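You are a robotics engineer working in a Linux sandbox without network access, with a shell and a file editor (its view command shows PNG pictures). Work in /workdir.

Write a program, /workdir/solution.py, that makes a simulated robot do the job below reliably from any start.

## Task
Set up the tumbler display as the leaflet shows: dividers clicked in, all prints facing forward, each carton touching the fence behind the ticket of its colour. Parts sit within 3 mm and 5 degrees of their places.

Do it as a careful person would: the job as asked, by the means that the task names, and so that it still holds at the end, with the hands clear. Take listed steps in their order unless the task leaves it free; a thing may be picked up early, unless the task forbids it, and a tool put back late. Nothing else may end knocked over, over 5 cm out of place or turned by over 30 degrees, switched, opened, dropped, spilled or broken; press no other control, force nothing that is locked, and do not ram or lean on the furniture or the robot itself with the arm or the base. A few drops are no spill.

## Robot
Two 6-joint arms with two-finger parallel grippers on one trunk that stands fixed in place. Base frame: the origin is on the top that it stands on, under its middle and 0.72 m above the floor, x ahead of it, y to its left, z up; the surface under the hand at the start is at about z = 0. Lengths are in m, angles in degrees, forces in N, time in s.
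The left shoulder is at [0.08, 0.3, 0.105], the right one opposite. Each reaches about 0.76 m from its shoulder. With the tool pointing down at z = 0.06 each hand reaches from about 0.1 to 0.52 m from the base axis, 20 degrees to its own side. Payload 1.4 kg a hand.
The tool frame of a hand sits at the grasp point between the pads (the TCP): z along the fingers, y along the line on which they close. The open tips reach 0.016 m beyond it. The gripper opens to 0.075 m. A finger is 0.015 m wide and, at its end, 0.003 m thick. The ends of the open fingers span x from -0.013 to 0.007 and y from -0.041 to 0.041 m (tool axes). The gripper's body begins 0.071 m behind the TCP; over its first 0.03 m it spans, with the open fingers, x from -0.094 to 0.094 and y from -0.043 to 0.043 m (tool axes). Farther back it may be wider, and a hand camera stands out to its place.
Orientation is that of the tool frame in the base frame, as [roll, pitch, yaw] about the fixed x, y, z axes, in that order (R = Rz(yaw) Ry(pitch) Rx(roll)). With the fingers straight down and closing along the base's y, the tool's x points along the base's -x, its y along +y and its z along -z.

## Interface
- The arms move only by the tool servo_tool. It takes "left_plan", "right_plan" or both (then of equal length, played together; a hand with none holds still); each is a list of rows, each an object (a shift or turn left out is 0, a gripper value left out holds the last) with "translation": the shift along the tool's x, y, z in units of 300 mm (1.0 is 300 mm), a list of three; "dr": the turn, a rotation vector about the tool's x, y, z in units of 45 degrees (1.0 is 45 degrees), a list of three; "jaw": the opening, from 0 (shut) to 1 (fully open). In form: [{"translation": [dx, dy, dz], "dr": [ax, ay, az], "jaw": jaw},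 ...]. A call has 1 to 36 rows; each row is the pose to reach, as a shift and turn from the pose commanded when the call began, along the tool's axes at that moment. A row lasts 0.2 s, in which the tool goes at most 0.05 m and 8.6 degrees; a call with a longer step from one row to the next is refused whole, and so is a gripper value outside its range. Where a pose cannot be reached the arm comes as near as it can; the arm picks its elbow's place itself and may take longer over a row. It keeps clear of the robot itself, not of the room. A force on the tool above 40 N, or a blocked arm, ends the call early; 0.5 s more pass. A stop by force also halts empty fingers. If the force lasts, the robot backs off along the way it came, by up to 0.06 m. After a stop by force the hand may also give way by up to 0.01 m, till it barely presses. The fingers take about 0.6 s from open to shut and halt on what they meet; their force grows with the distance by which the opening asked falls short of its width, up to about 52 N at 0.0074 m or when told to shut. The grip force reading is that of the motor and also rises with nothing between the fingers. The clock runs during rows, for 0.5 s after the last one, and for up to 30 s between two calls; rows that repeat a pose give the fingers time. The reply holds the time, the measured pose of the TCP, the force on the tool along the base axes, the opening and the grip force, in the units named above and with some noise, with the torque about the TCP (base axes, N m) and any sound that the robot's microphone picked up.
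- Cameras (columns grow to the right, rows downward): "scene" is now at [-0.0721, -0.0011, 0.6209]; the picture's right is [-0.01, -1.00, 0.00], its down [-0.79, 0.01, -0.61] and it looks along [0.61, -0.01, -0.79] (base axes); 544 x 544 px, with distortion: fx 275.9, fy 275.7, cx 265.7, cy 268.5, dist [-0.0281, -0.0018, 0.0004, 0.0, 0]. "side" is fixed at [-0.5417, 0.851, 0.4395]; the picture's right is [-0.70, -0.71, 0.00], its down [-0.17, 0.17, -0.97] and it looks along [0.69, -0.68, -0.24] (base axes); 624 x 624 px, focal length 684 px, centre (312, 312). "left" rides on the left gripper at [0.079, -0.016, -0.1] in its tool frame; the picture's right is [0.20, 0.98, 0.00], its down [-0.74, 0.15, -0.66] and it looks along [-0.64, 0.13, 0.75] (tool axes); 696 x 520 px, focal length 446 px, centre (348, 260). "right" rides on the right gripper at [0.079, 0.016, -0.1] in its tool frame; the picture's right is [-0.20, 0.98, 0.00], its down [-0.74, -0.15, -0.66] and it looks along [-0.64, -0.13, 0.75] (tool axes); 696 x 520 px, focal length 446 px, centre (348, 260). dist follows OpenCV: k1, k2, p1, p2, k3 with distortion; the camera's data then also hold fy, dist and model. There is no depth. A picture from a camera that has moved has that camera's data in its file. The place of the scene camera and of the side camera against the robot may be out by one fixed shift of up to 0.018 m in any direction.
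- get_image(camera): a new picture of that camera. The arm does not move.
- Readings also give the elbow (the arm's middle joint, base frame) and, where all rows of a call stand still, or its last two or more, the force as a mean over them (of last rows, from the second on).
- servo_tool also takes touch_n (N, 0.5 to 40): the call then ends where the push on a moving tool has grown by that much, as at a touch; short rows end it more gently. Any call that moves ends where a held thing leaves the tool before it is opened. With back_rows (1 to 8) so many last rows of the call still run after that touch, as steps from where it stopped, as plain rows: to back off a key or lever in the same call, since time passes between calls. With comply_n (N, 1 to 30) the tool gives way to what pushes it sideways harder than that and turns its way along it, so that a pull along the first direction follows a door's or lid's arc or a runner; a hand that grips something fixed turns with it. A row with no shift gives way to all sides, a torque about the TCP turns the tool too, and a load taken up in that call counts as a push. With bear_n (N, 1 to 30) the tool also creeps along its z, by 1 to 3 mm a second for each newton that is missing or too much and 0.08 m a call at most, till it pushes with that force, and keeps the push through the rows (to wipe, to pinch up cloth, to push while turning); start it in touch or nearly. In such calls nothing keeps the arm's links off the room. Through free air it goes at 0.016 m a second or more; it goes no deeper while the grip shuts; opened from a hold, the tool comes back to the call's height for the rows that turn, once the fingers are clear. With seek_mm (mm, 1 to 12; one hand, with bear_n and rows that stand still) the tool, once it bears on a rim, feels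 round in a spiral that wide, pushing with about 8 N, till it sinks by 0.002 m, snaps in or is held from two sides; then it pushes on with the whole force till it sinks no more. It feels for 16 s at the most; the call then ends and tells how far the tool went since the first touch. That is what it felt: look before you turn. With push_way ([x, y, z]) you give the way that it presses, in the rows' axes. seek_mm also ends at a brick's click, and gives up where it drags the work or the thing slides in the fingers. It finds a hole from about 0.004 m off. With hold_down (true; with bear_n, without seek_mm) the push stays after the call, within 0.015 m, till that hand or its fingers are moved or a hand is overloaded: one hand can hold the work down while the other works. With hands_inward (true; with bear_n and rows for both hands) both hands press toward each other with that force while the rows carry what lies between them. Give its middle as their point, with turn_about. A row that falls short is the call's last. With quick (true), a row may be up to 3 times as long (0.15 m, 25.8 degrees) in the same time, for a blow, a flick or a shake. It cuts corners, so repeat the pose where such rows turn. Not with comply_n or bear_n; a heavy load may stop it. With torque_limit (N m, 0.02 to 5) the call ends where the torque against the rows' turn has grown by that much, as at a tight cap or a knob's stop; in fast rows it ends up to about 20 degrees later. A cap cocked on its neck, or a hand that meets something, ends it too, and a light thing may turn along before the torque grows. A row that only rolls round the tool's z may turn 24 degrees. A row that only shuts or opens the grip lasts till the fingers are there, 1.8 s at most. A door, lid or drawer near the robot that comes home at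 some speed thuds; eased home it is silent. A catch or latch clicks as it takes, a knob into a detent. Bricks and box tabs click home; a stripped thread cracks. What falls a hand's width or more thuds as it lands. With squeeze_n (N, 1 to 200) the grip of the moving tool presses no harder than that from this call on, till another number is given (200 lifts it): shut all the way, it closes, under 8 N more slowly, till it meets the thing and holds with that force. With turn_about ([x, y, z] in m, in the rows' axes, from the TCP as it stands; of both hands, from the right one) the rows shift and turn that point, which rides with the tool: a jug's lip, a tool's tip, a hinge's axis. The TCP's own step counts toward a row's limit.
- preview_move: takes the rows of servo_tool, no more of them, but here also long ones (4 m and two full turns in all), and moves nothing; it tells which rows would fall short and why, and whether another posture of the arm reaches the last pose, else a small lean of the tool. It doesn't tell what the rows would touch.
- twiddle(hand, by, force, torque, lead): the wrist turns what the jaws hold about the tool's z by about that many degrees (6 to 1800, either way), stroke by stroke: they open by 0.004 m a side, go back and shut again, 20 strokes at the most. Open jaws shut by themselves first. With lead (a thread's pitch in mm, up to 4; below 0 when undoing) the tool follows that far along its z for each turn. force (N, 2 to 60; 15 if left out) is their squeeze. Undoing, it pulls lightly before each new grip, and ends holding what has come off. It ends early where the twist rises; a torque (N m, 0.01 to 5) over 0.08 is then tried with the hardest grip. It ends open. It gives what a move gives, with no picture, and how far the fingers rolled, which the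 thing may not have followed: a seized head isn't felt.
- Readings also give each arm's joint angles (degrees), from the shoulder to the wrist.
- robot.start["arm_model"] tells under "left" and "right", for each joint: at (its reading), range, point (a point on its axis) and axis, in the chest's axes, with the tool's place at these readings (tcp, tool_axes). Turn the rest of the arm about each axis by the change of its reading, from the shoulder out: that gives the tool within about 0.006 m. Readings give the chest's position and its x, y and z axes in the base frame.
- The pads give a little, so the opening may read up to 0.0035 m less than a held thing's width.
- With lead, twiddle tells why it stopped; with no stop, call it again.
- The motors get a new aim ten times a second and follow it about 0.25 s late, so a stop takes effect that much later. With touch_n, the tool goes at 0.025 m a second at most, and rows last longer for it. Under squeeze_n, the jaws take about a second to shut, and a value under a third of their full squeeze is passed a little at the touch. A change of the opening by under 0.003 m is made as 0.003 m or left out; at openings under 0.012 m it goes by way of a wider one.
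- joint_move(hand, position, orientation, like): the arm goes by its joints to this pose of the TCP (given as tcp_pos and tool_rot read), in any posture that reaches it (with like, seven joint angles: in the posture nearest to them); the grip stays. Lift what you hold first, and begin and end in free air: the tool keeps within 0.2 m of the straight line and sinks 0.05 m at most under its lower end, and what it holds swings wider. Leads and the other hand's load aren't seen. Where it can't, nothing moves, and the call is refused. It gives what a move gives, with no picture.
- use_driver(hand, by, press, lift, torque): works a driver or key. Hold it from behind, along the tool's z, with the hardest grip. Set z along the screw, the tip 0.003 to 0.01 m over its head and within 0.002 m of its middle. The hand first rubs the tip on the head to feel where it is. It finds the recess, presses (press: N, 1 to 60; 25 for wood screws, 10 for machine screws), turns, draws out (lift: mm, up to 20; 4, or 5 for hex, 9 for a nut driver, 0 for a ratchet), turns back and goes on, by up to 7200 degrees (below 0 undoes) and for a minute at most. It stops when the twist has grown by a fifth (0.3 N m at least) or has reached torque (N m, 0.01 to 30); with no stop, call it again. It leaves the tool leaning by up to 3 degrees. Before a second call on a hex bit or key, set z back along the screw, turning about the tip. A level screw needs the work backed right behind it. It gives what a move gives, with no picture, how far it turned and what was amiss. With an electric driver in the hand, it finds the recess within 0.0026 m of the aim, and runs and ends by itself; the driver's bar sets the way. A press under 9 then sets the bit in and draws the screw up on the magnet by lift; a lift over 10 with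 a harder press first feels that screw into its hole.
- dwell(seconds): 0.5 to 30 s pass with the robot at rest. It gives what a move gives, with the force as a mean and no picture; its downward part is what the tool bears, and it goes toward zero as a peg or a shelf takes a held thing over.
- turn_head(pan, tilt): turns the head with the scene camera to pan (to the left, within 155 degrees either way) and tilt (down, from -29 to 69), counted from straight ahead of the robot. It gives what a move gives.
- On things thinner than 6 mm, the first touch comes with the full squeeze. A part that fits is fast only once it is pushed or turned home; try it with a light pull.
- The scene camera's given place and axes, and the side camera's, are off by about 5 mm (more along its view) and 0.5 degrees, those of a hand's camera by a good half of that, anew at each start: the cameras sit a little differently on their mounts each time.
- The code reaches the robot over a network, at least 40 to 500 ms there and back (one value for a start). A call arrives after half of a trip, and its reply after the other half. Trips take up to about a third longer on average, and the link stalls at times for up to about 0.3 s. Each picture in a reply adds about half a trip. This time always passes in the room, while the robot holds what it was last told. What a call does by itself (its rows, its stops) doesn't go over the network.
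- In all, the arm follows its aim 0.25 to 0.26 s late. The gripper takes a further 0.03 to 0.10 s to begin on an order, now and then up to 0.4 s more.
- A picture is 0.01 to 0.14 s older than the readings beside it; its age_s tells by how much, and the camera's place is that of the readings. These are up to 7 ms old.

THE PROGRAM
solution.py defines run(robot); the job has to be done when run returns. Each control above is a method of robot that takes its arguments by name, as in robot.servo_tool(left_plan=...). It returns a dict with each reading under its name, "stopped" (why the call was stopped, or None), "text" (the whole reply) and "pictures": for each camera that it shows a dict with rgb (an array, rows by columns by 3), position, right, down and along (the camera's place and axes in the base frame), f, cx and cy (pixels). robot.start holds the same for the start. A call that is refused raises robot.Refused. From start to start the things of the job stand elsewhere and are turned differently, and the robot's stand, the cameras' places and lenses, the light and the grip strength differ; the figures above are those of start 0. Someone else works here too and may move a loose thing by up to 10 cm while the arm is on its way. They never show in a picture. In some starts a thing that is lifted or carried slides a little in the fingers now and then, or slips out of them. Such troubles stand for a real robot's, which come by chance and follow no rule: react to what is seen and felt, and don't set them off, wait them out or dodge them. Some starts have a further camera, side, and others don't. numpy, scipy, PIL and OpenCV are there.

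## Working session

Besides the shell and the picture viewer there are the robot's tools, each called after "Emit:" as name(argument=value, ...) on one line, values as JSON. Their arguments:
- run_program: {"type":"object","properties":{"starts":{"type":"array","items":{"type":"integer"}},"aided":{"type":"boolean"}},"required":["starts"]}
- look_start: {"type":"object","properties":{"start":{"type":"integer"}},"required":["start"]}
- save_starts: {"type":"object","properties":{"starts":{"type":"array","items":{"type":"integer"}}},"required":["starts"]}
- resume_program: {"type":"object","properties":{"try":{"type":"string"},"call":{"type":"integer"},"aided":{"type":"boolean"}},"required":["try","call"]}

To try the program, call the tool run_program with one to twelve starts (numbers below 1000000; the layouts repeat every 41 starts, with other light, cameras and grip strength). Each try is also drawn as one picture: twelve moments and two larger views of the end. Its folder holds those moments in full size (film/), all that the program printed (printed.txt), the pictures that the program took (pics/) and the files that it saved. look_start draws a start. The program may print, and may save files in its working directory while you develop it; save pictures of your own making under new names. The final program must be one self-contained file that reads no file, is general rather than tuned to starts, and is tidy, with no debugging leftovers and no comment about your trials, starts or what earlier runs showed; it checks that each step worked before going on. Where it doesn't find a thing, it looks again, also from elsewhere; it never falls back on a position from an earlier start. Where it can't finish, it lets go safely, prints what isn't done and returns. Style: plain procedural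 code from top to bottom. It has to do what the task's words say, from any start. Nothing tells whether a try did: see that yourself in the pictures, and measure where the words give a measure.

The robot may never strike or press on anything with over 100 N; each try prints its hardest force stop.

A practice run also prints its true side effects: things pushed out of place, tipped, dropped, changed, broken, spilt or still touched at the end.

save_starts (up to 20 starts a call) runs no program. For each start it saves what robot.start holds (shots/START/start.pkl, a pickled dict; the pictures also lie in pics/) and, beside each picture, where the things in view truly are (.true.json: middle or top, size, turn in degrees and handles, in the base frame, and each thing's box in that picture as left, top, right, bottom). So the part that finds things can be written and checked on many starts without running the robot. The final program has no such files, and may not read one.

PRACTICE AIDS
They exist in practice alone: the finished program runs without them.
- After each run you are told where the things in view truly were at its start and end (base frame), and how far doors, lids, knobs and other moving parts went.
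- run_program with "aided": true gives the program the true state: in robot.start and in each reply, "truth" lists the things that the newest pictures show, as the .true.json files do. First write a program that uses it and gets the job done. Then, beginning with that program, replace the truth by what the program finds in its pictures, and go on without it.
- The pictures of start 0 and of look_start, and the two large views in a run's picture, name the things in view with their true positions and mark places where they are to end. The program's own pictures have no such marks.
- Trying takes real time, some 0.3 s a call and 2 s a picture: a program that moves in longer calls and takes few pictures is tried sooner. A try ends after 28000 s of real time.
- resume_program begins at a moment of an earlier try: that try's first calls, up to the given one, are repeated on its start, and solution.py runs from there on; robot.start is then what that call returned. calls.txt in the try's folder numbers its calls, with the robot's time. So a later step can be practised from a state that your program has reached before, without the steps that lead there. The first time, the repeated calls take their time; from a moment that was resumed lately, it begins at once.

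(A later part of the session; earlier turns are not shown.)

```bash
cd /workdir; cat src/f_looking.py src/f_search.py src/l_survey.py
```

```text
# ---------------------------------------------------------------- looking at things

# How squarely a camera is to look at a thing's front or back, from and to.
ANYHOW, FACE_ON, EDGE_ON = (0, 1), (0.47, 1), (0, 0.4)


def look(eyes, *names):
    """Looks for these things with these cameras, the best view of each first; gives those that were found."""
    views, found = [take_view(eye) for eye in eyes], set()
    for name in names:
        for view in sorted(views, key=lambda view: blur(view, pose_of(view['camera']), name, boxes_of(THINGS))):
            if locate(view, name):
                found.add(name)
                if 'votes' in THINGS[name]:
                    read_print(view, name)
    return found


def blur(view, camera, name, boxes, balls=None):
    """About how many mm a thing's pose stays in doubt after a picture from a camera at this pose."""
    here, model = pose_of(name), THINGS[name]['shape']
    T = inv(camera) @ here
    some = {key: model[key][::1 + len(model['points']) // 300] for key in ('points', 'ways')}
    k, uv, normals = in_sight(view, some, T, [(to_box @ here, half) for to_box, half in boxes])
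    points = carry(T, some['points'][k])
    if balls is not None:
        centres, rays = carry(inv(camera), balls[0]), points / norm(points, axis=1)[:, None]
        along = np.clip(rays @ centres.T, 0, norm(points, axis=1)[:, None])
        free = (norm(along[..., None] * rays[:, None] - centres, axis=-1) > balls[1] + 0.005).all(1)
        points, normals = points[free], normals[free]
    a = np.c_[normals, -(normals * points[:, :2]).sum(1) / points[:, 2]] * view['K'][0, 0] / points[:, 2:] * MM
    J = np.c_[a, np.cross(points - T[:3, 3], a) / 0.06]
    return np.trace(inv(J.T @ J / (1 + len(J) / 150) + np.eye(6) / 100)) ** 0.5 + 0.2 * len(some['points']) / (len(J) + 5)


def viewpoint(hand, names, facing, others=True):
    """How good the best safe view of these things is for a hand's camera (less is better), and the joint angles
    for it. The other arm counts as it stands, or as parked."""
    target = carry(pose_of(names[0]), THINGS[names[0]]['shape']['points']).mean(0)[None]
    q = RANDOM.uniform(LOW + 10 * DEG, HIGH - 10 * DEG, (100000, 6))
    q[:, 0] = np.arctan2(*(target[0] - BASE[hand])[1::-1]) + RANDOM.uniform(-1, 1, len(q))
    q[:, 3] = np.clip(RANDOM.uniform(90, 210, len(q)) * DEG - q[:, 1] - q[:, 2], LOW[3] + 0.15, HIGH[3] - 0.15)
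    cameras = fk(hand, q) @ camera_mount(hand)
    x, y, z = carry(inv(cameras), target)[:, 0].T
    square = np.abs((cameras[:, :3, 3] - target) @ pose_of(names[0])[:3, 1]) / norm([x, y, z], axis=0)
    q = q[(square >= facing[0]) & (square <= facing[1]) & (np.abs(x) < 0.45 * z) & (np.abs(y + 0.2 * z) < 0.3 * z)
          & (z > 0.16) & (z < 0.55)][:4000]
    rest = true_angles(other(hand)) if others else PARKED[other(hand)]
    room = clearance(hand, q, hand_balls(hand, OPENING), obstacles() + boxes_of(riders_of(other(hand))), others)
    room *= gap(*arm_balls(hand, q, hand_balls(hand, OPENING)), arm_boxes(other(hand), rest)) > 0.06
    q = q[room > max(0.012, min(0.04, 0.7 * room.max(initial=0)))][:200 if others else 80]
    view = {'K': ARMS[hand]['K'], 'free': np.pad(np.full((480, 656), 9.0), 20)}
    mask_fingers(view, camera_mount(hand), OPENING)
    balls = arm_balls(other(hand), rest, hand_balls(other(hand), ARMS[other(hand)]['width']))
    boxes = [b for b in boxes_of(THINGS) if gap(target[None], 0, [b]) < 0.2]
    costs = [sum(blur(view, camera, name, boxes, balls) for name in names) for camera in fk(hand, q) @ camera_mount(hand)]
    costs += 0.15 * norm(q - true_angles(hand), axis=1)
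    DEV.say('    watch', hand, names, len(q), g(np.sort(costs)[:3], 2))  #D
    return (costs.min(), q[costs.argmin()]) if len(q) else (np.inf, None)


def best_eyes(name, facing):
    """The hands, the one first whose camera sees a part and its base better; one that is at work is preferred."""
    return sorted(HANDS, key=lambda hand: viewpoint(hand, (name, THINGS[name]['on']), facing, False)[0] * (1 + 0.3 * parked(hand)))


def watch(hand, *names, facing=ANYHOW):
    """Takes a hand to where its camera has a good view of these things. Tells whether there is such a place."""
    _, q = viewpoint(hand, names, facing)
    if q is not None:
        travel(hand, q, OPENING)
    return q is not None

# ---------------------------------------------------------------- finding things anywhere on the table

# Ranges of hue (degrees) and of saturation.
PAINTS = {'green': (100, 165, 0.3, 1), 'red': (345, 16, 0.45, 1), 'slate': (185, 275, 0.03, 0.33),
          'yellow': (39, 64, 0.48, 1), 'pink': (310, 358, 0.2, 0.7), 'blue': (192, 225, 0.33, 1),
          'wood': (18, 38, 0.42, 0.85), 'table': (15, 55, 0.17, 0.5), 'white': (0, 359.9, 0, 0.2)}


def spots(xs, ys, zs):
    return np.array(np.meshgrid(xs, ys, zs)).reshape(3, -1).T * MM


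def marks_of(name):
    """Points on a thing with the paints that they may show. The first set is the most telling."""
    if 'carton' in name:
        return [([name.split()[0]], spots((-22, 0, 22), (-22, 0, 22), [125.2])),
                ([name.split()[0]], np.vstack([spots((-28.2, 28.2), (-22, 22), (10, 40, 70, 100)),
                                               spots((-22, 22), (-28.2, 28.2), (10, 40, 70, 100))]))]
    return {'deck': [(['red'], spots(range(-115, 116, 23), (-82, -68), [18.2])),
                     (['slate'], spots((-115, -66, 0, 66, 115), (-40, -10, 20, 50), [18.2]))],
            'header rack': [(['green'], spots(range(-96, 97, 32), [-2.2], (50, 85, 120, 150, 188))),
                            (['wood'], spots(range(-105, 106, 35), (-58.2, -22), [21.2]))],
            'divider rack': [(['wood'], np.vstack([spots((-50.2, 50.2), range(-70, 71, 20), [10]),
                                                   spots((-30, 0, 30), (-70, -40, 0, 40, 70), [15.7])])),
                             (['white'], spots((-42, 0, 42), (-60, -20, 20, 60), [62.2])),
                             (['table'], np.vstack([spots((-75, 75), (-60, 0, 60), [1]), spots((-30, 30), (-105, 105), [1])]))],
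            'ticket rack': [(list(LANES), spots(np.add.outer((-62, 0, 62), (-19, 0, 19)).ravel(), [-1.7], (20, 39))),
                            (['wood'], spots(range(-90, 91, 20), [-13.2], (4, 12)))],
            'leaflet stand': [(['white'], carry(LEAFLET_LEAN, spots(range(-200, 201, 50), [-2], range(15, 300, 46)))),
                              (['table'], np.vstack([spots(range(-200, 201, 40), [-20], [1]), spots((-230, 230), (0, 20), [1])]))]}[name]


def painted(view, paints):
    """Where the picture shows one of these paints."""
    hue, saturation, value = cv2.split(cv2.cvtColor(view['rgb'] / 255, cv2.COLOR_RGB2HSV))
    out = np.zeros(hue.shape, bool)
    for paint in paints:
        first, last, least, most = PAINTS[paint]
        out |= (((hue - first) % 360 <= (last - first) % 360) & (saturation >= least) & (saturation <= most)
                & (value > np.median(value) * (0.6 if paint == 'white' else 0.2)))
    return out


def edge_match(view, uv, normals, reach):
    """From 1 for points on an edge of their direction in the picture to 0 for those a reach away."""
    ways = np.rint(np.arctan2(normals[..., 1], normals[..., 0]) * WAYS / np.pi).astype(int) % WAYS
    far = pixel(view['far'].transpose(1, 2, 0), uv)
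    return np.maximum(0, 1 - np.take_along_axis(far, ways[..., None], -1)[..., 0] / reach)


def guesses(view, model, marks, near, within):
    """Poses on the table, not far from a point, at which the marks fall on their paints and the model on edges."""
    camera, masks = pose_of(view['camera']), [painted(view, paints) for paints, _ in marks]
    pixels = np.argwhere(masks[0] & (view['free'] > 1))[:, ::-1]
    pixels = pixels[RANDOM.integers(len(pixels), size=100000)] if len(pixels) else pixels
    rays = np.c_[pixels, np.ones(len(pixels))] @ inv(view['K']).T @ camera[:3, :3].T
    yaw, points = RANDOM.uniform(-np.pi, np.pi, len(rays)), marks[0][1][RANDOM.integers(len(marks[0][1]), size=len(rays))]
    lengths = (points[:, 2] - camera[2, 3]) / np.minimum(rays[:, 2], -0.01)
    tries = np.c_[(camera[:3, 3] + rays * lengths[:, None] - carry(turn(2, yaw), points[:, None])[:, 0])[:, :2], yaw]
    tries = tries[norm(tries[:, :2] - near, axis=1) < within][:20000]
    some = RANDOM.permutation(np.flatnonzero(model['points'][:, 2] > 0.003))[:60]
    ends = np.array([model['points'][some], model['points'][some] + model['ways'][some] * 2 * MM], np.float32)
    for reach in (12, 8, 5) if len(tries) else ():
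        if reach < 12:
            tries = np.vstack([tries, np.repeat(tries, 60, 0) + RANDOM.normal(size=(60 * len(tries), 3)) * reach * (MM, MM, DEG)])
        poses = (inv(camera) @ place(*tries.T)).astype(np.float32)
        uv, ahead = (project(view, carry(poses, points)) for points in ends)
        score = 0.1 + edge_match(view, uv, (ahead - uv)[..., ::-1] * (1, -1), reach).mean(1)
        for mask, (_, points) in zip(masks, marks):
            points = carry(poses, points.astype(np.float32))
            uv = project(view, points)
            score *= (0.05 + np.where(points[..., 2] < pixel(view['free'], uv), pixel(mask, uv), 0.3).mean(1)) ** 0.7
        rest, tries = tries[np.argsort(-score)[:3000]], []
        while len(rest) and len(tries) < 60:
            tries.append(rest[0])
            rest = rest[np.hypot(norm(rest[:, :2] - rest[0, :2], axis=1) / 0.015, wrap(rest[:, 2] - rest[0, 2]) / 0.3) > 1]
        tries = np.array(tries)
    return place(*tries.T)


def search(view, name, near=(0.3, 0), within=0.75):
    """Looks for a thing that stands on the table within a distance of a point. Gives its pose, or None."""
    camera, marks, kind = pose_of(view['camera']), marks_of(name), 'carton' if 'carton' in name else name
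    riders = riders_of(name)
    solids = [(SHAPES[kind], np.eye(4))] + [(THINGS[part]['shape'], THINGS[part]['at']) for part in riders]
    if name not in THINGS:
        solids += [(SHAPES[part.split()[0]], at) for part, at in RACKS.get(name, {}).items()]
    model, own = joined(solids), [box(at, *part) for solid, at in solids for part in solid['blocks']]
    others = boxes_of([thing for thing in THINGS if thing != name and thing not in riders])
    masks, found = [painted(view, paints) for paints, _ in marks], []

    def rating(T, share=None):
        boxes, seen_as = own + [(to_box @ T, half) for to_box, half in others], inv(camera) @ T
        if share is None:
            k, uv, normals = in_sight(view, model, seen_as, boxes)
            share = edge_match(view, uv, normals, 6).sum() / (len(k) + 10)
        for mask, (_, points) in zip(masks, marks):
            at = carry(seen_as, points)
            uv = project(view, at)
            seen = (at[:, 2] < pixel(view['free'], uv)) & ~hidden(points, inv(seen_as)[:3, 3], boxes)
            share *= ((pixel(mask, uv[seen]).sum() + 0.3) / (seen.sum() + 1.5)) ** (1 / len(marks))
        return share

    poses = [T for T in guesses(view, model, marks, near, within) if gap(carry(T, model['points'][::9]), 0, others) > -0.015]
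    for T in sorted(poses, key=rating, reverse=True)[:6]:
        spread = np.diag([8 * MM, 8 * MM, 3 * MM, 1 * DEG, 1 * DEG, 7 * DEG])
        z, _, share, seen = fit(view, model, inv(camera) @ T, spread, own + [(to_box @ T, half) for to_box, half in others])
        T = T @ nudge(spread @ z)
        found.append((rating(T, share * seen / (seen + 10)), place(*T[:2, 3], yaw_of(T))))
    found.sort(key=lambda pair: -pair[0])
    DEV.found = found  #D
    return found[0][1] if found and found[0][0] > 0.35 else None


def visible(view, points):
    """Which of these points (base frame) the camera sees."""
    camera = pose_of(view['camera'])
    at = carry(inv(camera), points)
    return (at[:, 2] > 0.02) & (at[:, 2] < pixel(view['free'], project(view, at))) & ~hidden(points, camera[:3, 3], boxes_of(THINGS))


def shown(view, points):
    """The pixels of those of these points that the camera sees."""
    return project(view, carry(inv(pose_of(view['camera'])), points[visible(view, points)]))


def read_print(view, name):
    """Adds what a view shows of a carton or a ticket to the votes for which of its four sides is the front.
    A carton has a pale oval in front and a bar code at the back; a ticket has a dark price in front, and a colour."""
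    thing = THINGS[name]
    for side in range(0, 4, 1 if thing['kind'] == 'carton' else 2):
        face = pose_of(name) @ turn(2, side * 90 * DEG) @ shift(y=-(SIZE[thing['kind']][1] / 2 + 0.2) * MM)
        eye = (inv(face) @ pose_of(view['camera']))[:3, 3]
        if -eye[1] < 0.25 * norm(eye):
            continue
        if thing['kind'] == 'ticket':
            uv = shown(view, carry(face, spots(range(-18, 19, 2), [0], range(17, 34, 2))))
            if len(uv) > 100:
                thing['paints'] += [pixel(painted(view, [paint]), uv).mean() for paint in LANES]
                dark, light = np.percentile(pixel(view['rgb'], uv).sum(1), (8, 75))
                thing['votes'][side] += (0.8 - dark / light) * (np.ptp(uv, axis=0).min() > 14)
            continue
        tints = [np.log(pixel(view['rgb'], shown(view, carry(face, spots(xs, [0], zs)))) + 8) for xs, zs in
                 (((-20, -14, 14, 20), (96, 101, 118)), ((-18, 18), (45, 52, 59, 66)), ((-15, -5, 5, 15), (13, 17)))]
        plain, oval, bars = (tint - tint.mean(1, keepdims=True) for tint in tints)
        for front, patch in ((side, oval), ((side + 2) % 4, bars)):
            if len(plain) > 2 and len(patch) > 2:
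                paint = np.median(plain, 0)
                thing['votes'][front] += (np.clip(1 - patch @ paint / (paint @ paint), 0, 0.8).mean() - 0.3) * len(patch) / 8


def face_front(name):
    """Turns a carton's or a ticket's frame to its front, as the votes stand. Tells whether they are clear."""
    thing = THINGS[name]
    front = thing['votes'].argmax()
    if front:
        displace(name, (0, 0, 0, 0, 0, front * 90 * DEG), ON_TABLE if thing['kind'] == 'carton' else IN_SLOT)
        thing['votes'] = np.roll(thing['votes'], -front)
    return thing['votes'][0] > thing['votes'][1:].max() + 0.3

# ---------------------------------------------------------------- looking round

CARTONS = [colour + ' carton' for colour in LANES]
# What stands on the table, with its height.
STANDING = {'header rack': 0.2, 'leaflet stand': 0.27, 'deck': 0.04, 'divider rack': 0.07,
            **dict.fromkeys(CARTONS, 0.13), 'ticket rack': 0.05}


def begin(robot):
    """Sets up what is known of the robot itself."""
    WORLD['robot'] = robot
    for hand in HANDS:
        ARMS[hand] = dict(bias=np.zeros(6), slot=new_slot(), lead=np.zeros(6), trim=np.zeros(6), heard='', away=None,
                          K=make_view(robot.start['pictures'][hand])['K'])
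        WORLD['errors'][ARMS[hand]['slot'], ARMS[hand]['slot']] = np.diag(JOINT_ERRORS ** 2)
        set_thing(hand + ' camera', hand, camera_mount(hand), (3, 3, 3, 0.3, 0.3, 0.3))
        set_thing(hand + ' fingers', hand, np.eye(4), [0] * 6, shape=finger_shape(hand, OPENING))
    set_thing('mast', None, np.eye(4), (9, 9, 9, 0, 0, 0))
    set_thing('head', 'mast', make_view(robot.start['pictures']['scene'])['T'], [0] * 6)
    set_thing('scene camera', 'head', np.eye(4), (3, 3, 5, 0.5, 0.5, 0.5))
    read(robot.start)
    for arm in ARMS.values():
        arm['aim'] = arm['seen'] = arm['q']


def way_up(hand):
    """A way to the parking place that needs no knowledge of the room: the fingertips rise straight up first."""
    start = pose_of(hand)
    heights, tilts = np.meshgrid(np.linspace(0, 0.24 - start[2, 3], 30), np.arange(60) * DEG, indexing='ij')
    q = ik(hand, shift(z=heights) @ start @ turn(1, -tilts))
    way = q[np.arange(30), (np.minimum(slack(q), 3) - tilts).argmax(1)]
    way = np.vstack([true_angles(hand), way[slack(way) > 0]])
    return np.vstack([way, np.linspace(way[-1], PARKED[hand], 60)[1:]])


def calibrate(hand):
    """Finds where a hand's camera sits from how it sees the fingers."""
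    view = take_view(hand)
    locate({**view, 'free': view['bare']}, hand + ' fingers')


def missing():
    return [name for name in STANDING if name not in THINGS or THINGS[name].get('lost') and THINGS[name]['on'] is None]


def find(view, name):
    """Looks for a thing anywhere on the table, or round where it was; a rack comes with its parts."""
    known, kind = name in THINGS, 'carton' if name in CARTONS else name
    T = search(view, name, pose_of(name)[:2, 3], 0.25) if known else search(view, name)
    DEV.say('  find', name, g([x[0] for x in DEV.found[:3]], 2), T is not None and f(T))  #D
    if T is None:
        return
    set_thing(name, None, T, (50, 50, 0.1, 0.02, 0.02, 10), kind=kind, shape=SHAPES[kind])
    if name in CARTONS:
        THINGS[name].update(colour=name.split()[0], votes=np.zeros(4))
    for part, at in {} if known else RACKS.get(name, {}).items():
        set_thing(part, name, at, IN_SLOT, kind=part.split()[0], shape=SHAPES[part.split()[0]])
        if 'ticket' in part:
            THINGS[part].update(votes=np.zeros(4), paints=np.zeros(3))
    THINGS[name]['lost'] = not locate(view, name, False)
    for part in [name] + riders_of(name):
        if 'votes' in THINGS[part]:
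            read_print(view, part)


def nearer_first(point):
    return sorted(HANDS, key=lambda hand: norm(point[:2] - BASE[hand][:2]))


def survey():
    """Finds what is missing: with the head, which turns if need be, and where that can't see, with a free hand."""
    robot, (pan, tilt) = WORLD['robot'], WORLD['robot'].start['head pan, tilt']
    for swing in (0, 30, -30):
        if missing():
            if swing:
                robot.turn_head(pan=pan + swing, tilt=tilt)
            view = take_view('scene')
            for name in missing():
                find(view, name)
            if swing:
                robot.turn_head(pan=pan, tilt=tilt)
    table, view = spots(range(75, 600, 25), range(-650, 651, 25), [20]), None
    table = table[np.min([norm(table - BASE[hand], axis=1) for hand in HANDS], 0) < 0.55]
    table = table[gap(table[:, None], 0, obstacles(*missing())[1:]) > 0]
    need = np.where(gap(table[:, None], 0, boxes_of(set(missing()) & set(THINGS))) < 0.1, 8.0, 1.0)
    for _ in range(12):
        if set(missing()) <= {'leaflet stand'}:
            break
        need[visible(view or take_view('scene'), table)] *= 0.25
        around = norm(table[:, None] - table, axis=2) < 0.08
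        k = (around @ need).argmax()
        need[around[k]] *= 0.4
        set_thing('spot', None, shift(*table[k, :2]), [0] * 6, shape=SHAPES['spot'])
        WORLD['unknown'] = [box(shift(0.65), (1000, 2000, max(STANDING[name] for name in missing()) / MM))]
        for hand in nearer_first(table[k]):
            if not riders_of(hand) and watch(hand, 'spot'):
                view = take_view(hand)
                for name in sorted(set(STANDING) & set(THINGS), key=lambda name: name in missing()):
                    if THINGS[name]['on'] is None and locate(view, name):
                        THINGS[name]['lost'] = False
                for name in missing():
                    find(view, name)
                park(hand)
                break
        WORLD['unknown'] = []
    if 'leaflet stand' in THINGS:
        THINGS['leaflet stand']['lost'] = False
    for name in set(missing()) - {'leaflet stand'}:
        raise Trouble(f'the {name} is nowhere to be seen')


def inspect(name, hands, facing=ANYHOW):
    """Takes a close look at a thing with the first of these hands that can. Tells whether it was seen."""
    for hand in hands:
        if not riders_of(hand):
            park(other(hand))
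            base = THINGS[name]['on']
            if watch(hand, name, *[base] * bool(base), facing=facing):
                parts = [part for part in riders_of(base or name) if 'votes' in THINGS[part] and part != name]
                return name in look([hand], *[base] * bool(base), name, *parts)
    return False


def get_to_know():
    """Looks closely at all things of the job, for their exact places, their colours and their fronts."""
    survey()
    for hand in HANDS:
        inspect('deck', [hand])
    for name in ('divider rack', 'header rack', 'ticket rack'):
        hands = nearer_first(pose_of(name)[:3, 3])
        if not inspect(name, hands, FACE_ON if name == 'ticket rack' else ANYHOW):
            inspect(name, hands[::-1])
    tickets = list(RACKS['ticket rack'])
    for name in tickets * 2:
        if not face_front(name) or THINGS[name]['paints'].max() < 0.5:
            inspect(name, nearer_first(pose_of(name)[:3, 3]), FACE_ON)
    for name, colour in zip(tickets, linear_sum_assignment([-THINGS[name]['paints'] for name in tickets])[1]):
        THINGS[name]['colour'] = list(LANES)[colour]
        DEV.say('  ticket', name, THINGS[name]['colour'], g(THINGS[name]['paints']), g(THINGS[name]['votes'], 2))  #D
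```

```bash
cd /workdir; cat src/j_deck.py src/d_belief.py
```

```text
# ---------------------------------------------------------------- turning the deck to where the arms can work on it


def deck_ease(decks, steps, boxes=None):
    """For each of the steps to come and each pose of the deck: how easy the hardest step up to that one would be.
    With boxes (and one pose) the arms' room is checked too."""
    built = [box(np.eye(4), *part) for part in SHAPES['deck']['blocks']]
    built += [box(homes(kind, x)[0], SIZE[kind]) for kind, x in STEPS if (kind, x) not in steps]
    least = np.ones((len(steps) + 1, len(decks)))
    for k, (kind, x) in enumerate(steps):
        how, alive = HANDLING[kind], np.flatnonzero(least[k] > 0)
        best = np.zeros(len(alive))
        display = [(to_box @ inv(decks[0]), half) for to_box, half in built if boxes]
        gone = [name for step in steps[:k] if step[0] != kind for name in parts_for(*step)]
        takes = np.sort([[ease(hand, taking(kind, pose_of(name)), how['opening'], obstacles(name, *gone, *on_deck()) + display)
                          for hand in HANDS] for name in parts_for(kind, x)], 0)[-1 - sum(s[0] == kind == 'divider' for s in steps[:k])]
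        if kind == 'carton':
            takes[:] = max(0.3, takes.max())
        for hand, take in zip(HANDS, takes) if len(alive) else ():
            body = hand_balls(hand, how['loose'])[FINGERS:]
            for home in homes(kind, x):
                tools = setting(kind, home)
                limit = np.minimum(take, gap(carry(tools, body[:, :3]), body[:, 3], built).min(0) / 0.015)
                limit = np.minimum(limit, 1.2 - 0.7 * GRASPS[kind][1])
                for some in np.array_split(np.flatnonzero(limit > 0), 8):
                    poses = decks[alive, None] @ tools[:, None, some]
                    eases = ease(hand, poses, how['loose'], boxes and boxes + display, boxes and PRESS.get(kind))
                    best = np.maximum(best, np.minimum(eases, limit[some]).max(1, initial=0))
        least[k + 1] = 0
        least[k + 1, alive] = np.minimum(least[k, alive], best)
        built.append(box(homes(kind, x)[0], SIZE[kind]))
    return least[1:]


def worth_of(eases):
    """How good a pose of the deck is: from 0 to 1, by how many steps in a row are easy there."""
    eases = np.sqrt(np.minimum(2 * eases, 1))
    return (eases[0] + eases.mean(0) + eases[-1]) / 3


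def on_deck():
    return ['deck'] + riders_of('deck')


def deck_steps(A, B):
    """How far poses of the deck are from each other, in steps of 20 mm or 10 degrees."""
    D = inv(A) @ B
    return np.hypot(norm(D[..., :2, 3], axis=-1) / 0.02, np.arctan2(D[..., 1, 0], D[..., 0, 0]) / (10 * DEG))


def deck_way(steps, now):
    """Poses that lead the deck, past all that stands round it, to a place that is worth clearly more for these
    steps than now; and that place's worth."""
    here, boxes = pose_of('deck'), obstacles(*on_deck())
    x, y, yaw = np.mgrid[-10:11, -10:11, -18:19]
    decks = place(here[0, 3] + x * 0.02, here[1, 3] + y * 0.02, yaw_of(here) + yaw * 10 * DEG)
    rim = shape(ring(0, 0, *SIZE['deck'][:2], 10), [], 15)['points']
    room = gap(carry(decks, rim), 0, boxes[1:] + [box(shift(*BASE[hand][:2]), (100, 210, 100)) for hand in HANDS])
    free = (room > min(0.008, room[10, 10, 18] - 0.003)) & (np.abs(decks[..., 0, 3] - 0.31) < max(0.13, abs(here[0, 3] - 0.31) + 0.01))
    toll = np.where(free, 100 * np.maximum(0, 0.03 - room), np.inf)
    for T in WORLD['stuck']:
        toll += 8 * (deck_steps(decks, T) < 1.2)
    strides = norm(np.mgrid[-1:2, -1:2, -1:2], axis=0)
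    cost = np.where(x * x + y * y + yaw * yaw, np.inf, 0)
    for _ in range(40):
        cost = np.minimum(cost, grey_erosion(cost, structure=-strides, mode='constant', cval=np.inf) + toll)
    cells = np.argwhere(np.isfinite(cost) & (room > 0.015) & ((x + y + yaw) % 3 == 0))
    worth = worth_of(deck_ease(decks[tuple(cells.T)], steps))
    bonus = 3 * np.minimum(room - 0.04, 0)[tuple(cells.T)] - 0.004 * cost[tuple(cells.T)]
    best, cost = (now + 0.03 if now > 0.1 else -1, [], now), np.pad(cost, 1, constant_values=np.inf)
    for _ in range(30 if len(cells) else 0):
        k = np.where(worth > 0, worth + bonus, -np.inf).argmax()
        if worth[k] <= 0 or worth[k] + bonus[k] < best[0] + 0.03:
            break
        exact, way, cell = worth_of(deck_ease(decks[tuple(cells[k])][None], steps, boxes))[0], [], cells[k]
        while cost[tuple(cell + 1)] > 0:
            way.insert(0, decks[tuple(cell)])
            around = cost[tuple(slice(i, i + 3) for i in cell)] + np.where(strides, strides, np.inf)
            cell = cell + np.unravel_index(around.argmin(), around.shape) - 1
        if exact > now + 0.03 and exact + bonus[k] > best[0]:
            grips = grips_for(way)
            exact *= grips < 5
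            if exact and exact + bonus[k] - 0.02 * grips > best[0]:
                best = exact + bonus[k] - 0.02 * grips, way, exact
                DEV.say('   candidate', f(way[-1]), g([worth[k], exact, bonus[k], grips], 2))  #D
        near = np.abs(cells - cells[k]).max(1) <= 2
        worth[near] = np.minimum(worth[near], exact + 0.1)
        worth[k] = 0
    return best[1:]


def deck_grasp(way):
    """The hand, the handle (the deck's ridge, or the header once that is in it) and the grasp that bring the deck
    farthest along these poses, and over how many of them."""
    handle = 'header' if THINGS['header']['on'] == 'deck' else 'deck'
    here, grasps, best = pose_of('deck'), inv(pose_of('deck')) @ pose_of(handle) @ GRASPS[handle][0], (0, None, None, 0)
    lead = np.clip(wrap(yaw_of(way[-1]) - yaw_of(here)), -25 * DEG, 25 * DEG)
    tools = np.array(way)[:, None] @ grasps
    ahead = shift(*tools[..., :3, 3].T).swapaxes(0, 1)
    ahead = ahead @ turn(2, lead) @ inv(ahead) @ tools
    for hand in HANDS:
        start = ease(hand, taking(handle, pose_of(handle))[:2], HANDLING[handle]['opening'], obstacles(handle))
        along = np.minimum.accumulate(np.minimum(start, ease(hand, np.stack([tools, ahead]), 0.02, obstacles(*on_deck()))))
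        score = np.sqrt(np.clip(along, 0, 0.5)).sum(0) * (1 - 0.3 * GRASPS[handle][1] - 2 * grasps[:, 2, 3])
        if score.max() > best[0]:
            best = (score.max(), hand, score.argmax(), (along[:, score.argmax()] > 0).sum())
    return best[1], handle, best[2], best[3]


def grips_for(way):
    """How many grips it takes to bring the deck along these poses; 5 stands for too many."""
    here, grips = THINGS['deck']['at'], 0
    while way and grips < 5:
        count = deck_grasp(way)[3]
        THINGS['deck']['at'], way, grips = way[count - 1], way[count:], grips + 1 if count else 5
    THINGS['deck']['at'] = here
    return grips


def drag_deck(way):
    """Slides the deck along these poses, as far as one grip allows. The grip gives, so the hand has to lead.
    Gives the poses that are left."""
    hand, handle, chosen, count = deck_grasp(way)
    if not count:
        return []
    DEV.say('DRAG', hand, handle, f(GRASPS[handle][0][chosen]), count, 'of', len(way), f(pose_of('deck')), f(way[-1]))  #D
    park(other(hand))
    close_on(hand, handle, chosen, (RIDGE[0] if handle == 'deck' else SIZE[handle])[1] * MM)
    start = pose_of('deck')
    aim, grasp, spent = pose_of(hand), inv(start) @ pose_of(hand), 0
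    for _ in range(count + 6):
        here, before = pose_of('deck'), pose_of(hand)
        sizes = deck_steps(here, np.array(way[:count]))
        k = min(sizes.argmin() + (2 if sizes.min() < 1 else 1), count - 1)
        miss = twist(inv(here) @ way[k]) * (1, 1, 0, 0, 0, 1) * min(0.9, 2 / sizes[k])
        lag = twist(inv(here @ grasp) @ here @ nudge(miss) @ inv(here) @ aim)
        excess = max(1, norm(lag[:3]) / 0.09, norm(lag[3:]) / (60 * DEG))
        goal, spent = here @ grasp @ nudge(lag / excess), spent + (excess > 1)
        if sizes[-1] < 0.4 or spent > 2 or slack(ik(hand, goal)) < 0:
            break
        stop = glide(hand, [aim, goal], 0.008 if norm(lag[:3]) < 0.04 else 0.004, np.zeros((2, 6)))
        aim, moved = pose_of(hand) if stop else goal, twist(inv(here) @ pose_of(hand) @ inv(before) @ here)
        displace('deck', moved * (0.8, 0.8, 0, 0, 0, 0.7), (10, 10, 0, 0, 0, 6))
        found = look(['scene', hand], 'deck')
        DEV.say('  drag', k, f(inv(way[k]) @ pose_of('deck')), 'lag', f(lag), 'grip', f(inv(pose_of('deck') @ grasp) @ pose_of(hand)), ARMS[hand]['width'], ARMS[hand]['force'])  #D
        if stop or not found or not EMPTY < ARMS[hand]['width'] < 0.03:
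            break
    if ARMS[hand]['width'] > EMPTY:
        glide(hand, [aim, pose_of('deck') @ grasp], 0.008, np.zeros((2, 6)))
    let_go(hand, HANDLING[handle]['loose'])
    doubt('deck', (5, 5, 0, 0, 0, 3))
    look(['scene', hand], 'deck')
    sizes = deck_steps(pose_of('deck'), np.array(way))
    if deck_steps(start, pose_of('deck')) < 0.4:
        WORLD['stuck'].append(way[k])
        return []
    return way[sizes.argmin() + (sizes.min() < 0.8):]


def arrange(steps):
    """Brings the deck to where the next steps are easy; cartons that hem it in are set aside first."""
    aside = []
    for attempt in range(7):
        eases = deck_ease(pose_of('deck')[None], steps, obstacles(*on_deck()))
        now = worth_of(eases)[0]
        DEV.say('  deck ease', g(eases, 2), now)  #D
        if now > 0.8 or (eases[0, 0] > 0.25 and (steps != STEPS or attempt > 1)):
            return
        way, worth = deck_way(steps, now)
        if worth < 0.45 and make_room('deck', 0.3, aside):
            continue
        if not way:
            return
        for _ in range(5):
            way = drag_deck(way)
            if len(way) < 2 or worth_of(deck_ease(pose_of('deck')[None], steps, obstacles(*on_deck())))[0] > worth - 0.05:
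                break
# ---------------------------------------------------------------- what is known of the room
# A Kalman filter holds the errors of the arms' joints and the poses of the cameras and the things.
# Each thing rides on another ('on'): on the table (None), a rack, the deck or a hand.

THINGS = {}
ARMS = {}
WORLD = {'robot': None, 'errors': np.zeros((0, 0)), 'unknown': [], 'stuck': []}
JOINT_ERRORS = np.array([0.8, 0.7, 1.2, 1.6, 1.4, 2.6]) * DEG
JOINT_DRIFT = np.array([0.2, 0.2, 0.25, 0.35, 0.35, 0.35]) * DEG
TOOL_DRIFT = 3.5 * MM
# Usual doubts, in mm along and degrees about the three axes.
IN_HAND = (1.0, 0.3, 1.0, 0.3, 1.0, 0.3)
SLID = (8, 0.3, 10, 0.5, 7, 0.5)
ON_TABLE = (2, 2, 0, 0, 0, 1.5)
IN_SLOT = (0.5, 0.5, 0.5, 2.5, 0.5, 0.3)
# Mass (kg) and its middle for the links, by the frame that they ride in; how far each joint bends for a N m.
MASSES = {1: (1.5, (0, 0, 0.13)), 2: (1.0, (-0.02, 0, 0.13)), 3: (0.45, (-0.04, 0, 0.04)), 5: (0.9, (0, 0, 0.05))}
FLEX = np.array([0.05, 0.06, 0.2, 0.3, 0.5, 0.5]) * DEG


def new_slot():
    WORLD['errors'] = np.pad(WORLD['errors'], (0, 6))
    return slice(len(WORLD['errors']) - 6, len(WORLD['errors']))


def doubt(name, sizes):
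    """Adds to the uncertainty of a thing: mm along and degrees about its own axes."""
    slot = THINGS[name]['slot']
    WORLD['errors'][slot, slot] += np.diag((np.array(sizes) * np.repeat([MM, DEG], 3)) ** 2)


def set_thing(name, on, at, sizes, **more):
    """Puts a thing at a pose on another, with this uncertainty."""
    if name not in THINGS:
        THINGS[name] = {'slot': new_slot(), 'shape': None, 'kind': None}
    THINGS[name].update(on=on, at=at, **more)
    WORLD['errors'][THINGS[name]['slot']] = WORLD['errors'][:, THINGS[name]['slot']] = 0
    doubt(name, sizes)


def displace(name, v, sizes):
    """Allows for a thing having been moved by about v, along and about its own axes."""
    THINGS[name]['at'] = THINGS[name]['at'] @ nudge(v)
    doubt(name, sizes)


def sag(hand, q):
    """How far the joints bend, unseen by their motors, under the arm's weight."""
    frames, J = joint_frames(hand, q), jacobian(hand, q)
    torque = np.zeros(np.shape(q))
    for k, (mass, middle) in MASSES.items():
        lever = carry(frames[k], np.array([middle])) - frames[6][..., None, :3, 3]
        rise = J[..., 2, :] + J[..., 3, :] * lever[..., 1] - J[..., 4, :] * lever[..., 0]
        torque -= 9.81 * mass * rise * (np.arange(6) <= k)
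    return FLEX * torque


def true_angles(hand):
    return ARMS[hand]['q'] + ARMS[hand]['bias'] + sag(hand, ARMS[hand]['q'])


def motor_angles(hand, q):
    return q - ARMS[hand]['bias'] - sag(hand, q)


def pose_of(name):
    if name is None:
        return np.eye(4)
    if name in HANDS:
        return fk(name, true_angles(name))
    return pose_of(THINGS[name]['on']) @ THINGS[name]['at']


def outward(T):
    """Turns small shifts and turns in the frame T into those of the outer frame."""
    R = T[:3, :3]
    return np.block([[R, np.cross(T[:3, 3], R.T).T], [np.zeros((3, 3)), R]])


def errors_of(name):
    """How each error in the filter shifts and turns a thing, in the base frame."""
    if name is None:
        return np.zeros((6, len(WORLD['errors'])))
    if name in HANDS:
        A = errors_of(None)
        A[:, ARMS[name]['slot']] = outward(shift(*pose_of(name)[:3, 3])) @ jacobian(name, true_angles(name))
        return A
    A = errors_of(THINGS[name]['on'])
    A[:, THINGS[name]['slot']] = outward(pose_of(name))
    return A


def boxes_of(names):
    return [box(pose_of(name), *part) for name in names if THINGS[name]['shape']
            for part in THINGS[name]['shape']['blocks']]


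def riders_of(name):
    return [part for part, thing in THINGS.items() if thing['on'] == name and thing['kind']]


def slid(name, sizes):
    """Allows for a held part having moved between the pads, by mm and degrees along the tool's axes."""
    A, slot = outward(inv(THINGS[name]['at'])), THINGS[name]['slot']
    WORLD['errors'][slot, slot] += A @ np.diag((np.array(sizes) * np.repeat([MM, DEG], 3)) ** 2) @ A.T


def locate(view, name, widely=True):
    """Looks for a thing in a view, near where it should be, and learns from it. Tells whether it is there.
    A held part counts as having slid if it fits clearly better that way."""
    camera, here = view['camera'], pose_of(name)
    T = inv(pose_of(camera)) @ here
    A = outward(inv(here)) @ (errors_of(name) - errors_of(camera))
    boxes = [(to_box @ here, half) for to_box, half in boxes_of(THINGS)]
    model = joined([(THINGS[name]['shape'], np.eye(4))]
                   + [(THINGS[part]['shape'], THINGS[part]['at']) for part in riders_of(name) if name != 'deck'])
    fits = []
    for sliding in (False, True):
        P = WORLD['errors'].copy()
        spread = np.linalg.cholesky(A @ P @ A.T + np.diag(np.repeat([0.05 * MM, 0.03 * DEG], 3) ** 2))
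        z, info, share, seen = fit(view, model, T, spread, boxes) if widely else refine(view, model, T, spread, np.zeros(6), boxes)
        fits.append((share - (0.003 + 0.35 / (seen + 8)) * z @ z - sliding * (0.04 + 7 / (seen + 1)), P, spread, z, info, share, seen))
        if sliding or THINGS[name]['on'] not in HANDS or not THINGS[name]['kind'] or fits[0][0] > 0.88:
            break
        slid(name, SLID)
    _, P, spread, z, info, share, seen = max(fits, key=lambda f: f[0])
    found = (share - 0.45) * seen ** 0.5 >= 1.6 and seen >= 18 and z @ z < 40
    WORLD['errors'] = fits[0][1]
    DEV.located(view, name + '~' * (P is not fits[0][1]), model, T, T @ nudge(spread @ z), boxes, share, seen, z, found)  #D
    if found:
        gain = P @ A.T @ inv(spread).T
        for _ in range(2):
            left = twist(inv(T) @ (T @ nudge(spread @ z))) - twist(inv(T) @ inv(pose_of(camera)) @ pose_of(name))
            change = gain @ np.linalg.solve(spread, left)
            for thing in THINGS.values():
                thing['at'] = thing['at'] @ nudge(change[thing['slot']])
            for arm in ARMS.values():
                arm['bias'] = arm['bias'] + change[arm['slot']]
        WORLD['errors'] = P - gain @ (np.eye(6) - inv(info)) @ gain.T
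    return found


def take_view(eye):
    """A picture from the scene camera or from a hand's. The joints' errors drift as an arm moves."""
    view = make_view(WORLD['robot'].get_image(camera=eye)['pictures'][eye])
    view['camera'], view['bare'] = eye + ' camera', view['free'].copy()
    if eye in HANDS:
        ARMS[eye]['q'] = angles_near(eye, view['T'] @ inv(camera_mount(eye)), ARMS[eye]['q'])
        mask_fingers(view, THINGS[view['camera']]['at'], ARMS[eye]['width'])
    else:
        THINGS['head']['at'] = view['T']
    for hand, arm in ARMS.items():
        moved = norm(arm['q'] - arm['seen']) / DEG
        J = jacobian(hand, arm['q'])
        spread = np.c_[np.diag(JOINT_DRIFT), np.linalg.solve(J.T @ J + 1e-4 * np.eye(6), J[:3].T) * TOOL_DRIFT * min(1, moved / 30)]
        WORLD['errors'][arm['slot'], arm['slot']] += spread @ spread.T * (0.15 * (moved > 0.2) + min(1, moved / 30))
        arm['seen'] = arm['q']
        if hand != eye:
            centres, radii = arm_balls(hand, true_angles(hand), hand_balls(hand, arm['width']))
            mask_balls(view, carry(inv(pose_of(view['camera'])), centres), radii)
    return view
```

```bash
cd /workdir; cat dev/ev.sh; ls runs 2>/dev/null | tail -8; ls; d=$(ls -d */029_start250 2>/dev/null || ls -d 029_start250); echo $d; ls $d | grep -v '^v[0-9]' | head -30; sed -n 40,110p $d/out.txt | cut -c1-200
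```

```text
grep -n '^PLAN\|^RAISE\|^DONE\|^PUT\|^TURN\|^NUDGE\|^REVIEW\|MOVED\|^DRAG\|  lean\|  ticket\|^The \|^Not' /workdir/runs/$1/out.txt | awk -F: -v a=${2:-0} -v b=${3:-99999} '$1>=a && $1<=b' | sed 's/ @ .* \([a-z_]* [a-z_]*\) call/ @ \1/; s/\(\.[0-9][0-9]\)[0-9]*/\1/g' | cut -c1-${4:-140}
029_start247
029_start250
029_start254
029_start255
029_start256
029_start257
030_start254
030_start256
dev
pics
runs
shots
solution.py
src
start0
tab.py
runs/029_start250
calls.txt
film
film.png
log.pkl
out.txt
pics
printed.txt
solution.py
trouble1.pkl
trouble10.pkl
trouble11.pkl
trouble2.pkl
trouble3.pkl
trouble4.pkl
trouble5.pkl
trouble6.pkl
trouble7.pkl
trouble8.pkl
trouble9.pkl
  find ticket rack [0.76 0.75 0.43] [151.0 -431.0 0.0 | 0.0 0.0 -88.3]
    v5 right ticket rack ok 0.89/195 z=0.9 [0.2 0.2 -1.2 | 0.9 -0.2 -0.1]
    travel right 0 gap [47 76 79 83 52] [46.8] [-25 -30 72 48 0 0]
    watch left ('deck',) 200 [1.08 1.18 1.20]
    travel left 1 gap [52 122 95 70 67] [51.6] [-66 -10 118 38 2 40]
    v6 left  deck ok 0.87/674 z=1.7 [-16.1 -4.3 -8.8 | 0.3 -1.9 2.0]
    travel left 0 gap [67 35 110 120 52] [29.4] [25 -30 72 48 0 0]
    watch right ('deck',) 200 [1.01 1.07 1.08]
    travel right 0 gap [52 90 88 80 54] [52.1] [38 -22 119 79 -7 -60]
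    v7 right deck ok 0.82/692 z=1.4 [6.2 -0.4 1.3 | 0.2 -0.4 1.4]
    travel right 0 gap [54 79 87 88 52] [51.9] [-25 -30 72 48 0 0]
    watch left ('divider rack',) 200 [1.58 1.69 1.79]
    travel left 0 gap [51 84 102 70 46] [45.6] [-29 -40 133 66 30 -23]
    v8 left  divider rack ok 0.88/548 z=2.3 [3.6 0.6 -7.7 | 1.7 0.5 -0.8]
    watch left ('header rack',) 200 [1.56 1.67 1.70]
    travel left 0 gap [41 37 35 38 44] [34.7] [-44 -3 107 71 -6 2]
    v9 left  header rack ok 0.84/342 z=2.7 [-4.2 2.2 5.4 | -1.3 0.3 -0.2]
    travel left 1 gap [35 45 49 47 52] [35.1] [25 -30 72 48 0 0]
    watch right ('ticket rack',) 19 [2.47 2.51 2.54]
    travel right 0 gap [49 89 87 85 50] [48.9] [-69 -27 128 67 -17 -102]
    v10 right ticket rack ok 0.90/337 z=1.1 [0.3 -4.5 -0.4 | 0.1 -0.5 0.1]
    v10 right ticket 1 ok 0.93/71 z=0.8 [-0.1 0.0 -0.0 | 0.1 -0.2 -0.2]
    v10 right ticket 2 ok 0.91/71 z=0.5 [-0.1 0.0 -0.1 | 0.1 -0.1 -0.1]
    v10 right ticket 3 ok 0.93/71 z=0.4 [0.1 0.1 -0.1 | 0.0 -0.0 0.0]
  ticket ticket 1 blue [0.0 0.0 0.9] [0.43 0.00 0.00 0.00]
  ticket ticket 2 yellow [1.9 0.0 0.0] [1.01 0.00 0.00 0.00]
  ticket ticket 3 pink [0.0 1.8 0.0] [0.91 0.00 0.00 0.00]
    v11 scene deck ok 0.75/774 z=0.2 [0.1 0.1 0.1 | -0.0 0.0 -0.0]
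    v11 scene leaflet stand ok 0.90/576 z=0.3 [-0.1 -0.1 -0.0 | 0.0 -0.0 0.0]
    v11 scene yellow carton ok 0.97/62 z=0.2 [-0.0 -0.0 0.1 | 0.0 -0.0 0.0]
    v11 scene pink carton ok 0.88/150 z=0.3 [-0.0 -0.1 0.1 | 0.0 0.0 0.0]
    v11 scene blue carton ok 0.93/68 z=0.6 [-0.2 0.1 0.2 | -0.0 0.0 -0.1]
  deck ease [0.00 0.00 0.00 0.00 0.00 0.00 0.00 0.00 0.00 0.00 0.00 0.00] 0.0
   candidate [238.3 -107.7 0.0 | 0.0 0.0 172.0] [0.44 0.44 -0.08 1.00]
TURN blue carton right [292.7 -573.7 0.0 | 0.0 0.0 -73.4]
    travel right 1 gap [49 74 66 83 21] [21.4] [11 -30 117 87 22 76]
    v12 right blue carton ok 0.96/114 z=1.0 [-1.1 1.3 1.1 | -0.2 0.2 -1.4]
    v13 right blue carton ok 0.91/121 z=0.3 [-0.3 -0.3 0.0 | -0.0 0.1 0.0]
  gripped 0.0554 [-0.3 0.0 0.2 | -0.2 0.1 0.0]
    v14 right blue carton ok 0.93/79 z=1.2 [1.0 -1.1 -0.3 | -0.5 -0.2 0.3]
    travel right 1 gap [25 36 64 30 32] [24.4] [-48 9 92 59 9 24]
RAISE 1 the blue carton slipped out of the fingers @ move_carton set_down travel drive send check_grips call 38
Trouble: the blue carton slipped out of the fingers
    travel right 0 gap [117 118 118 89 52] [51.9] [-25 -30 72 48 0 0]
    v15 scene deck ok 0.77/774 z=0.1 [0.0 -0.0 0.1 | -0.0 -0.0 0.0]
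    v15 scene leaflet stand ok 0.89/536 z=0.6 [-0.2 0.0 0.0 | 0.0 -0.0 0.0]
    v15 scene yellow carton ok 0.86/231 z=0.2 [-0.0 0.0 -0.0 | -0.0 0.0 0.1]
    v15 scene pink carton ok 0.88/150 z=0.2 [-0.0 0.0 0.1 | 0.0 0.0 0.1]
    v15 scene blue carton MISS 0.20/231 z=0.4 [1.2 -0.8 0.0 | 0.0 -0.0 -0.1]
  find blue carton [0.23 0.22 0.22] False
  find blue carton [0.24 0.23 0.23] False
  find blue carton [0.23 0.22 0.22] False
    watch right ('spot',) 200 [1.43 1.45 1.48]
    travel right 0 gap [50 60 58 56 49] [48.6] [-14 -20 117 41 -1 107]
    v16 right header rack MISS 0.00/0 z=0.0 [-0.0 -0.0 0.0 | 0.0 0.0 -0.0]
    v16 right pink carton ok 0.89/178 z=3.1 [-3.5 1.3 -3.4 | 0.1 0.2 -3.0]
    v16 right leaflet stand ok 0.99/90 z=3.3 [-1.9 -10.3 -1.2 | -0.0 -0.2 1.8]
    v16 right ticket rack MISS 0.00/0 z=0.0 [-0.0 0.0 0.0 | -0.0 0.0 -0.0]
    v16 right divider rack MISS 0.00/0 z=0.0 [0.0 -0.0 -0.0 | 0.0 -0.0 -0.0]
    v16 right deck MISS 0.00/0 z=0.0 [-0.0 -0.0 0.0 | -0.0 -0.0 0.0]
    v16 right yellow carton ok 0.84/35 z=3.6 [1.6 -2.7 0.1 | 0.0 -0.0 -0.3]
    v16 right blue carton MISS 0.32/208 z=1.9 [-4.3 3.5 0.1 | -0.0 0.0 -1.0]
  find blue carton [0.46 0.44 0.40] [373.7 -342.1 0.0 | 0.0 0.0 -88.5]
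    v16 right blue carton MISS 0.44/146 z=0.3 [-0.0 -0.6 -0.1 | -0.0 -0.0 -0.0]
    travel right 0 gap [44 56 58 60 52] [43.6] [-25 -30 72 48 0 0]
    watch right ('spot',) 200 [1.61 1.62 1.65]
    travel right 0 gap [50 56 51 47 43] [42.5] [-59 -1 109 69 -64 29]
    v17 right header rack MISS 0.00/0 z=0.0 [0.0 -0.0 0.0 | -0.0 -0.0 -0.0]
    v17 right pink carton ok 0.92/131 z=1.8 [-3.3 3.0 1.9 | 0.0 0.6 -0.9]
    v17 right leaflet stand ok 0.92/116 z=2.2 [-0.5 2.0 1.2 | 0.4 0.1 -0.2]
    v17 right ticket rack MISS 0.00/0 z=0.0 [0.0 0.0 0.0 | 0.0 -0.0 -0.0]
```

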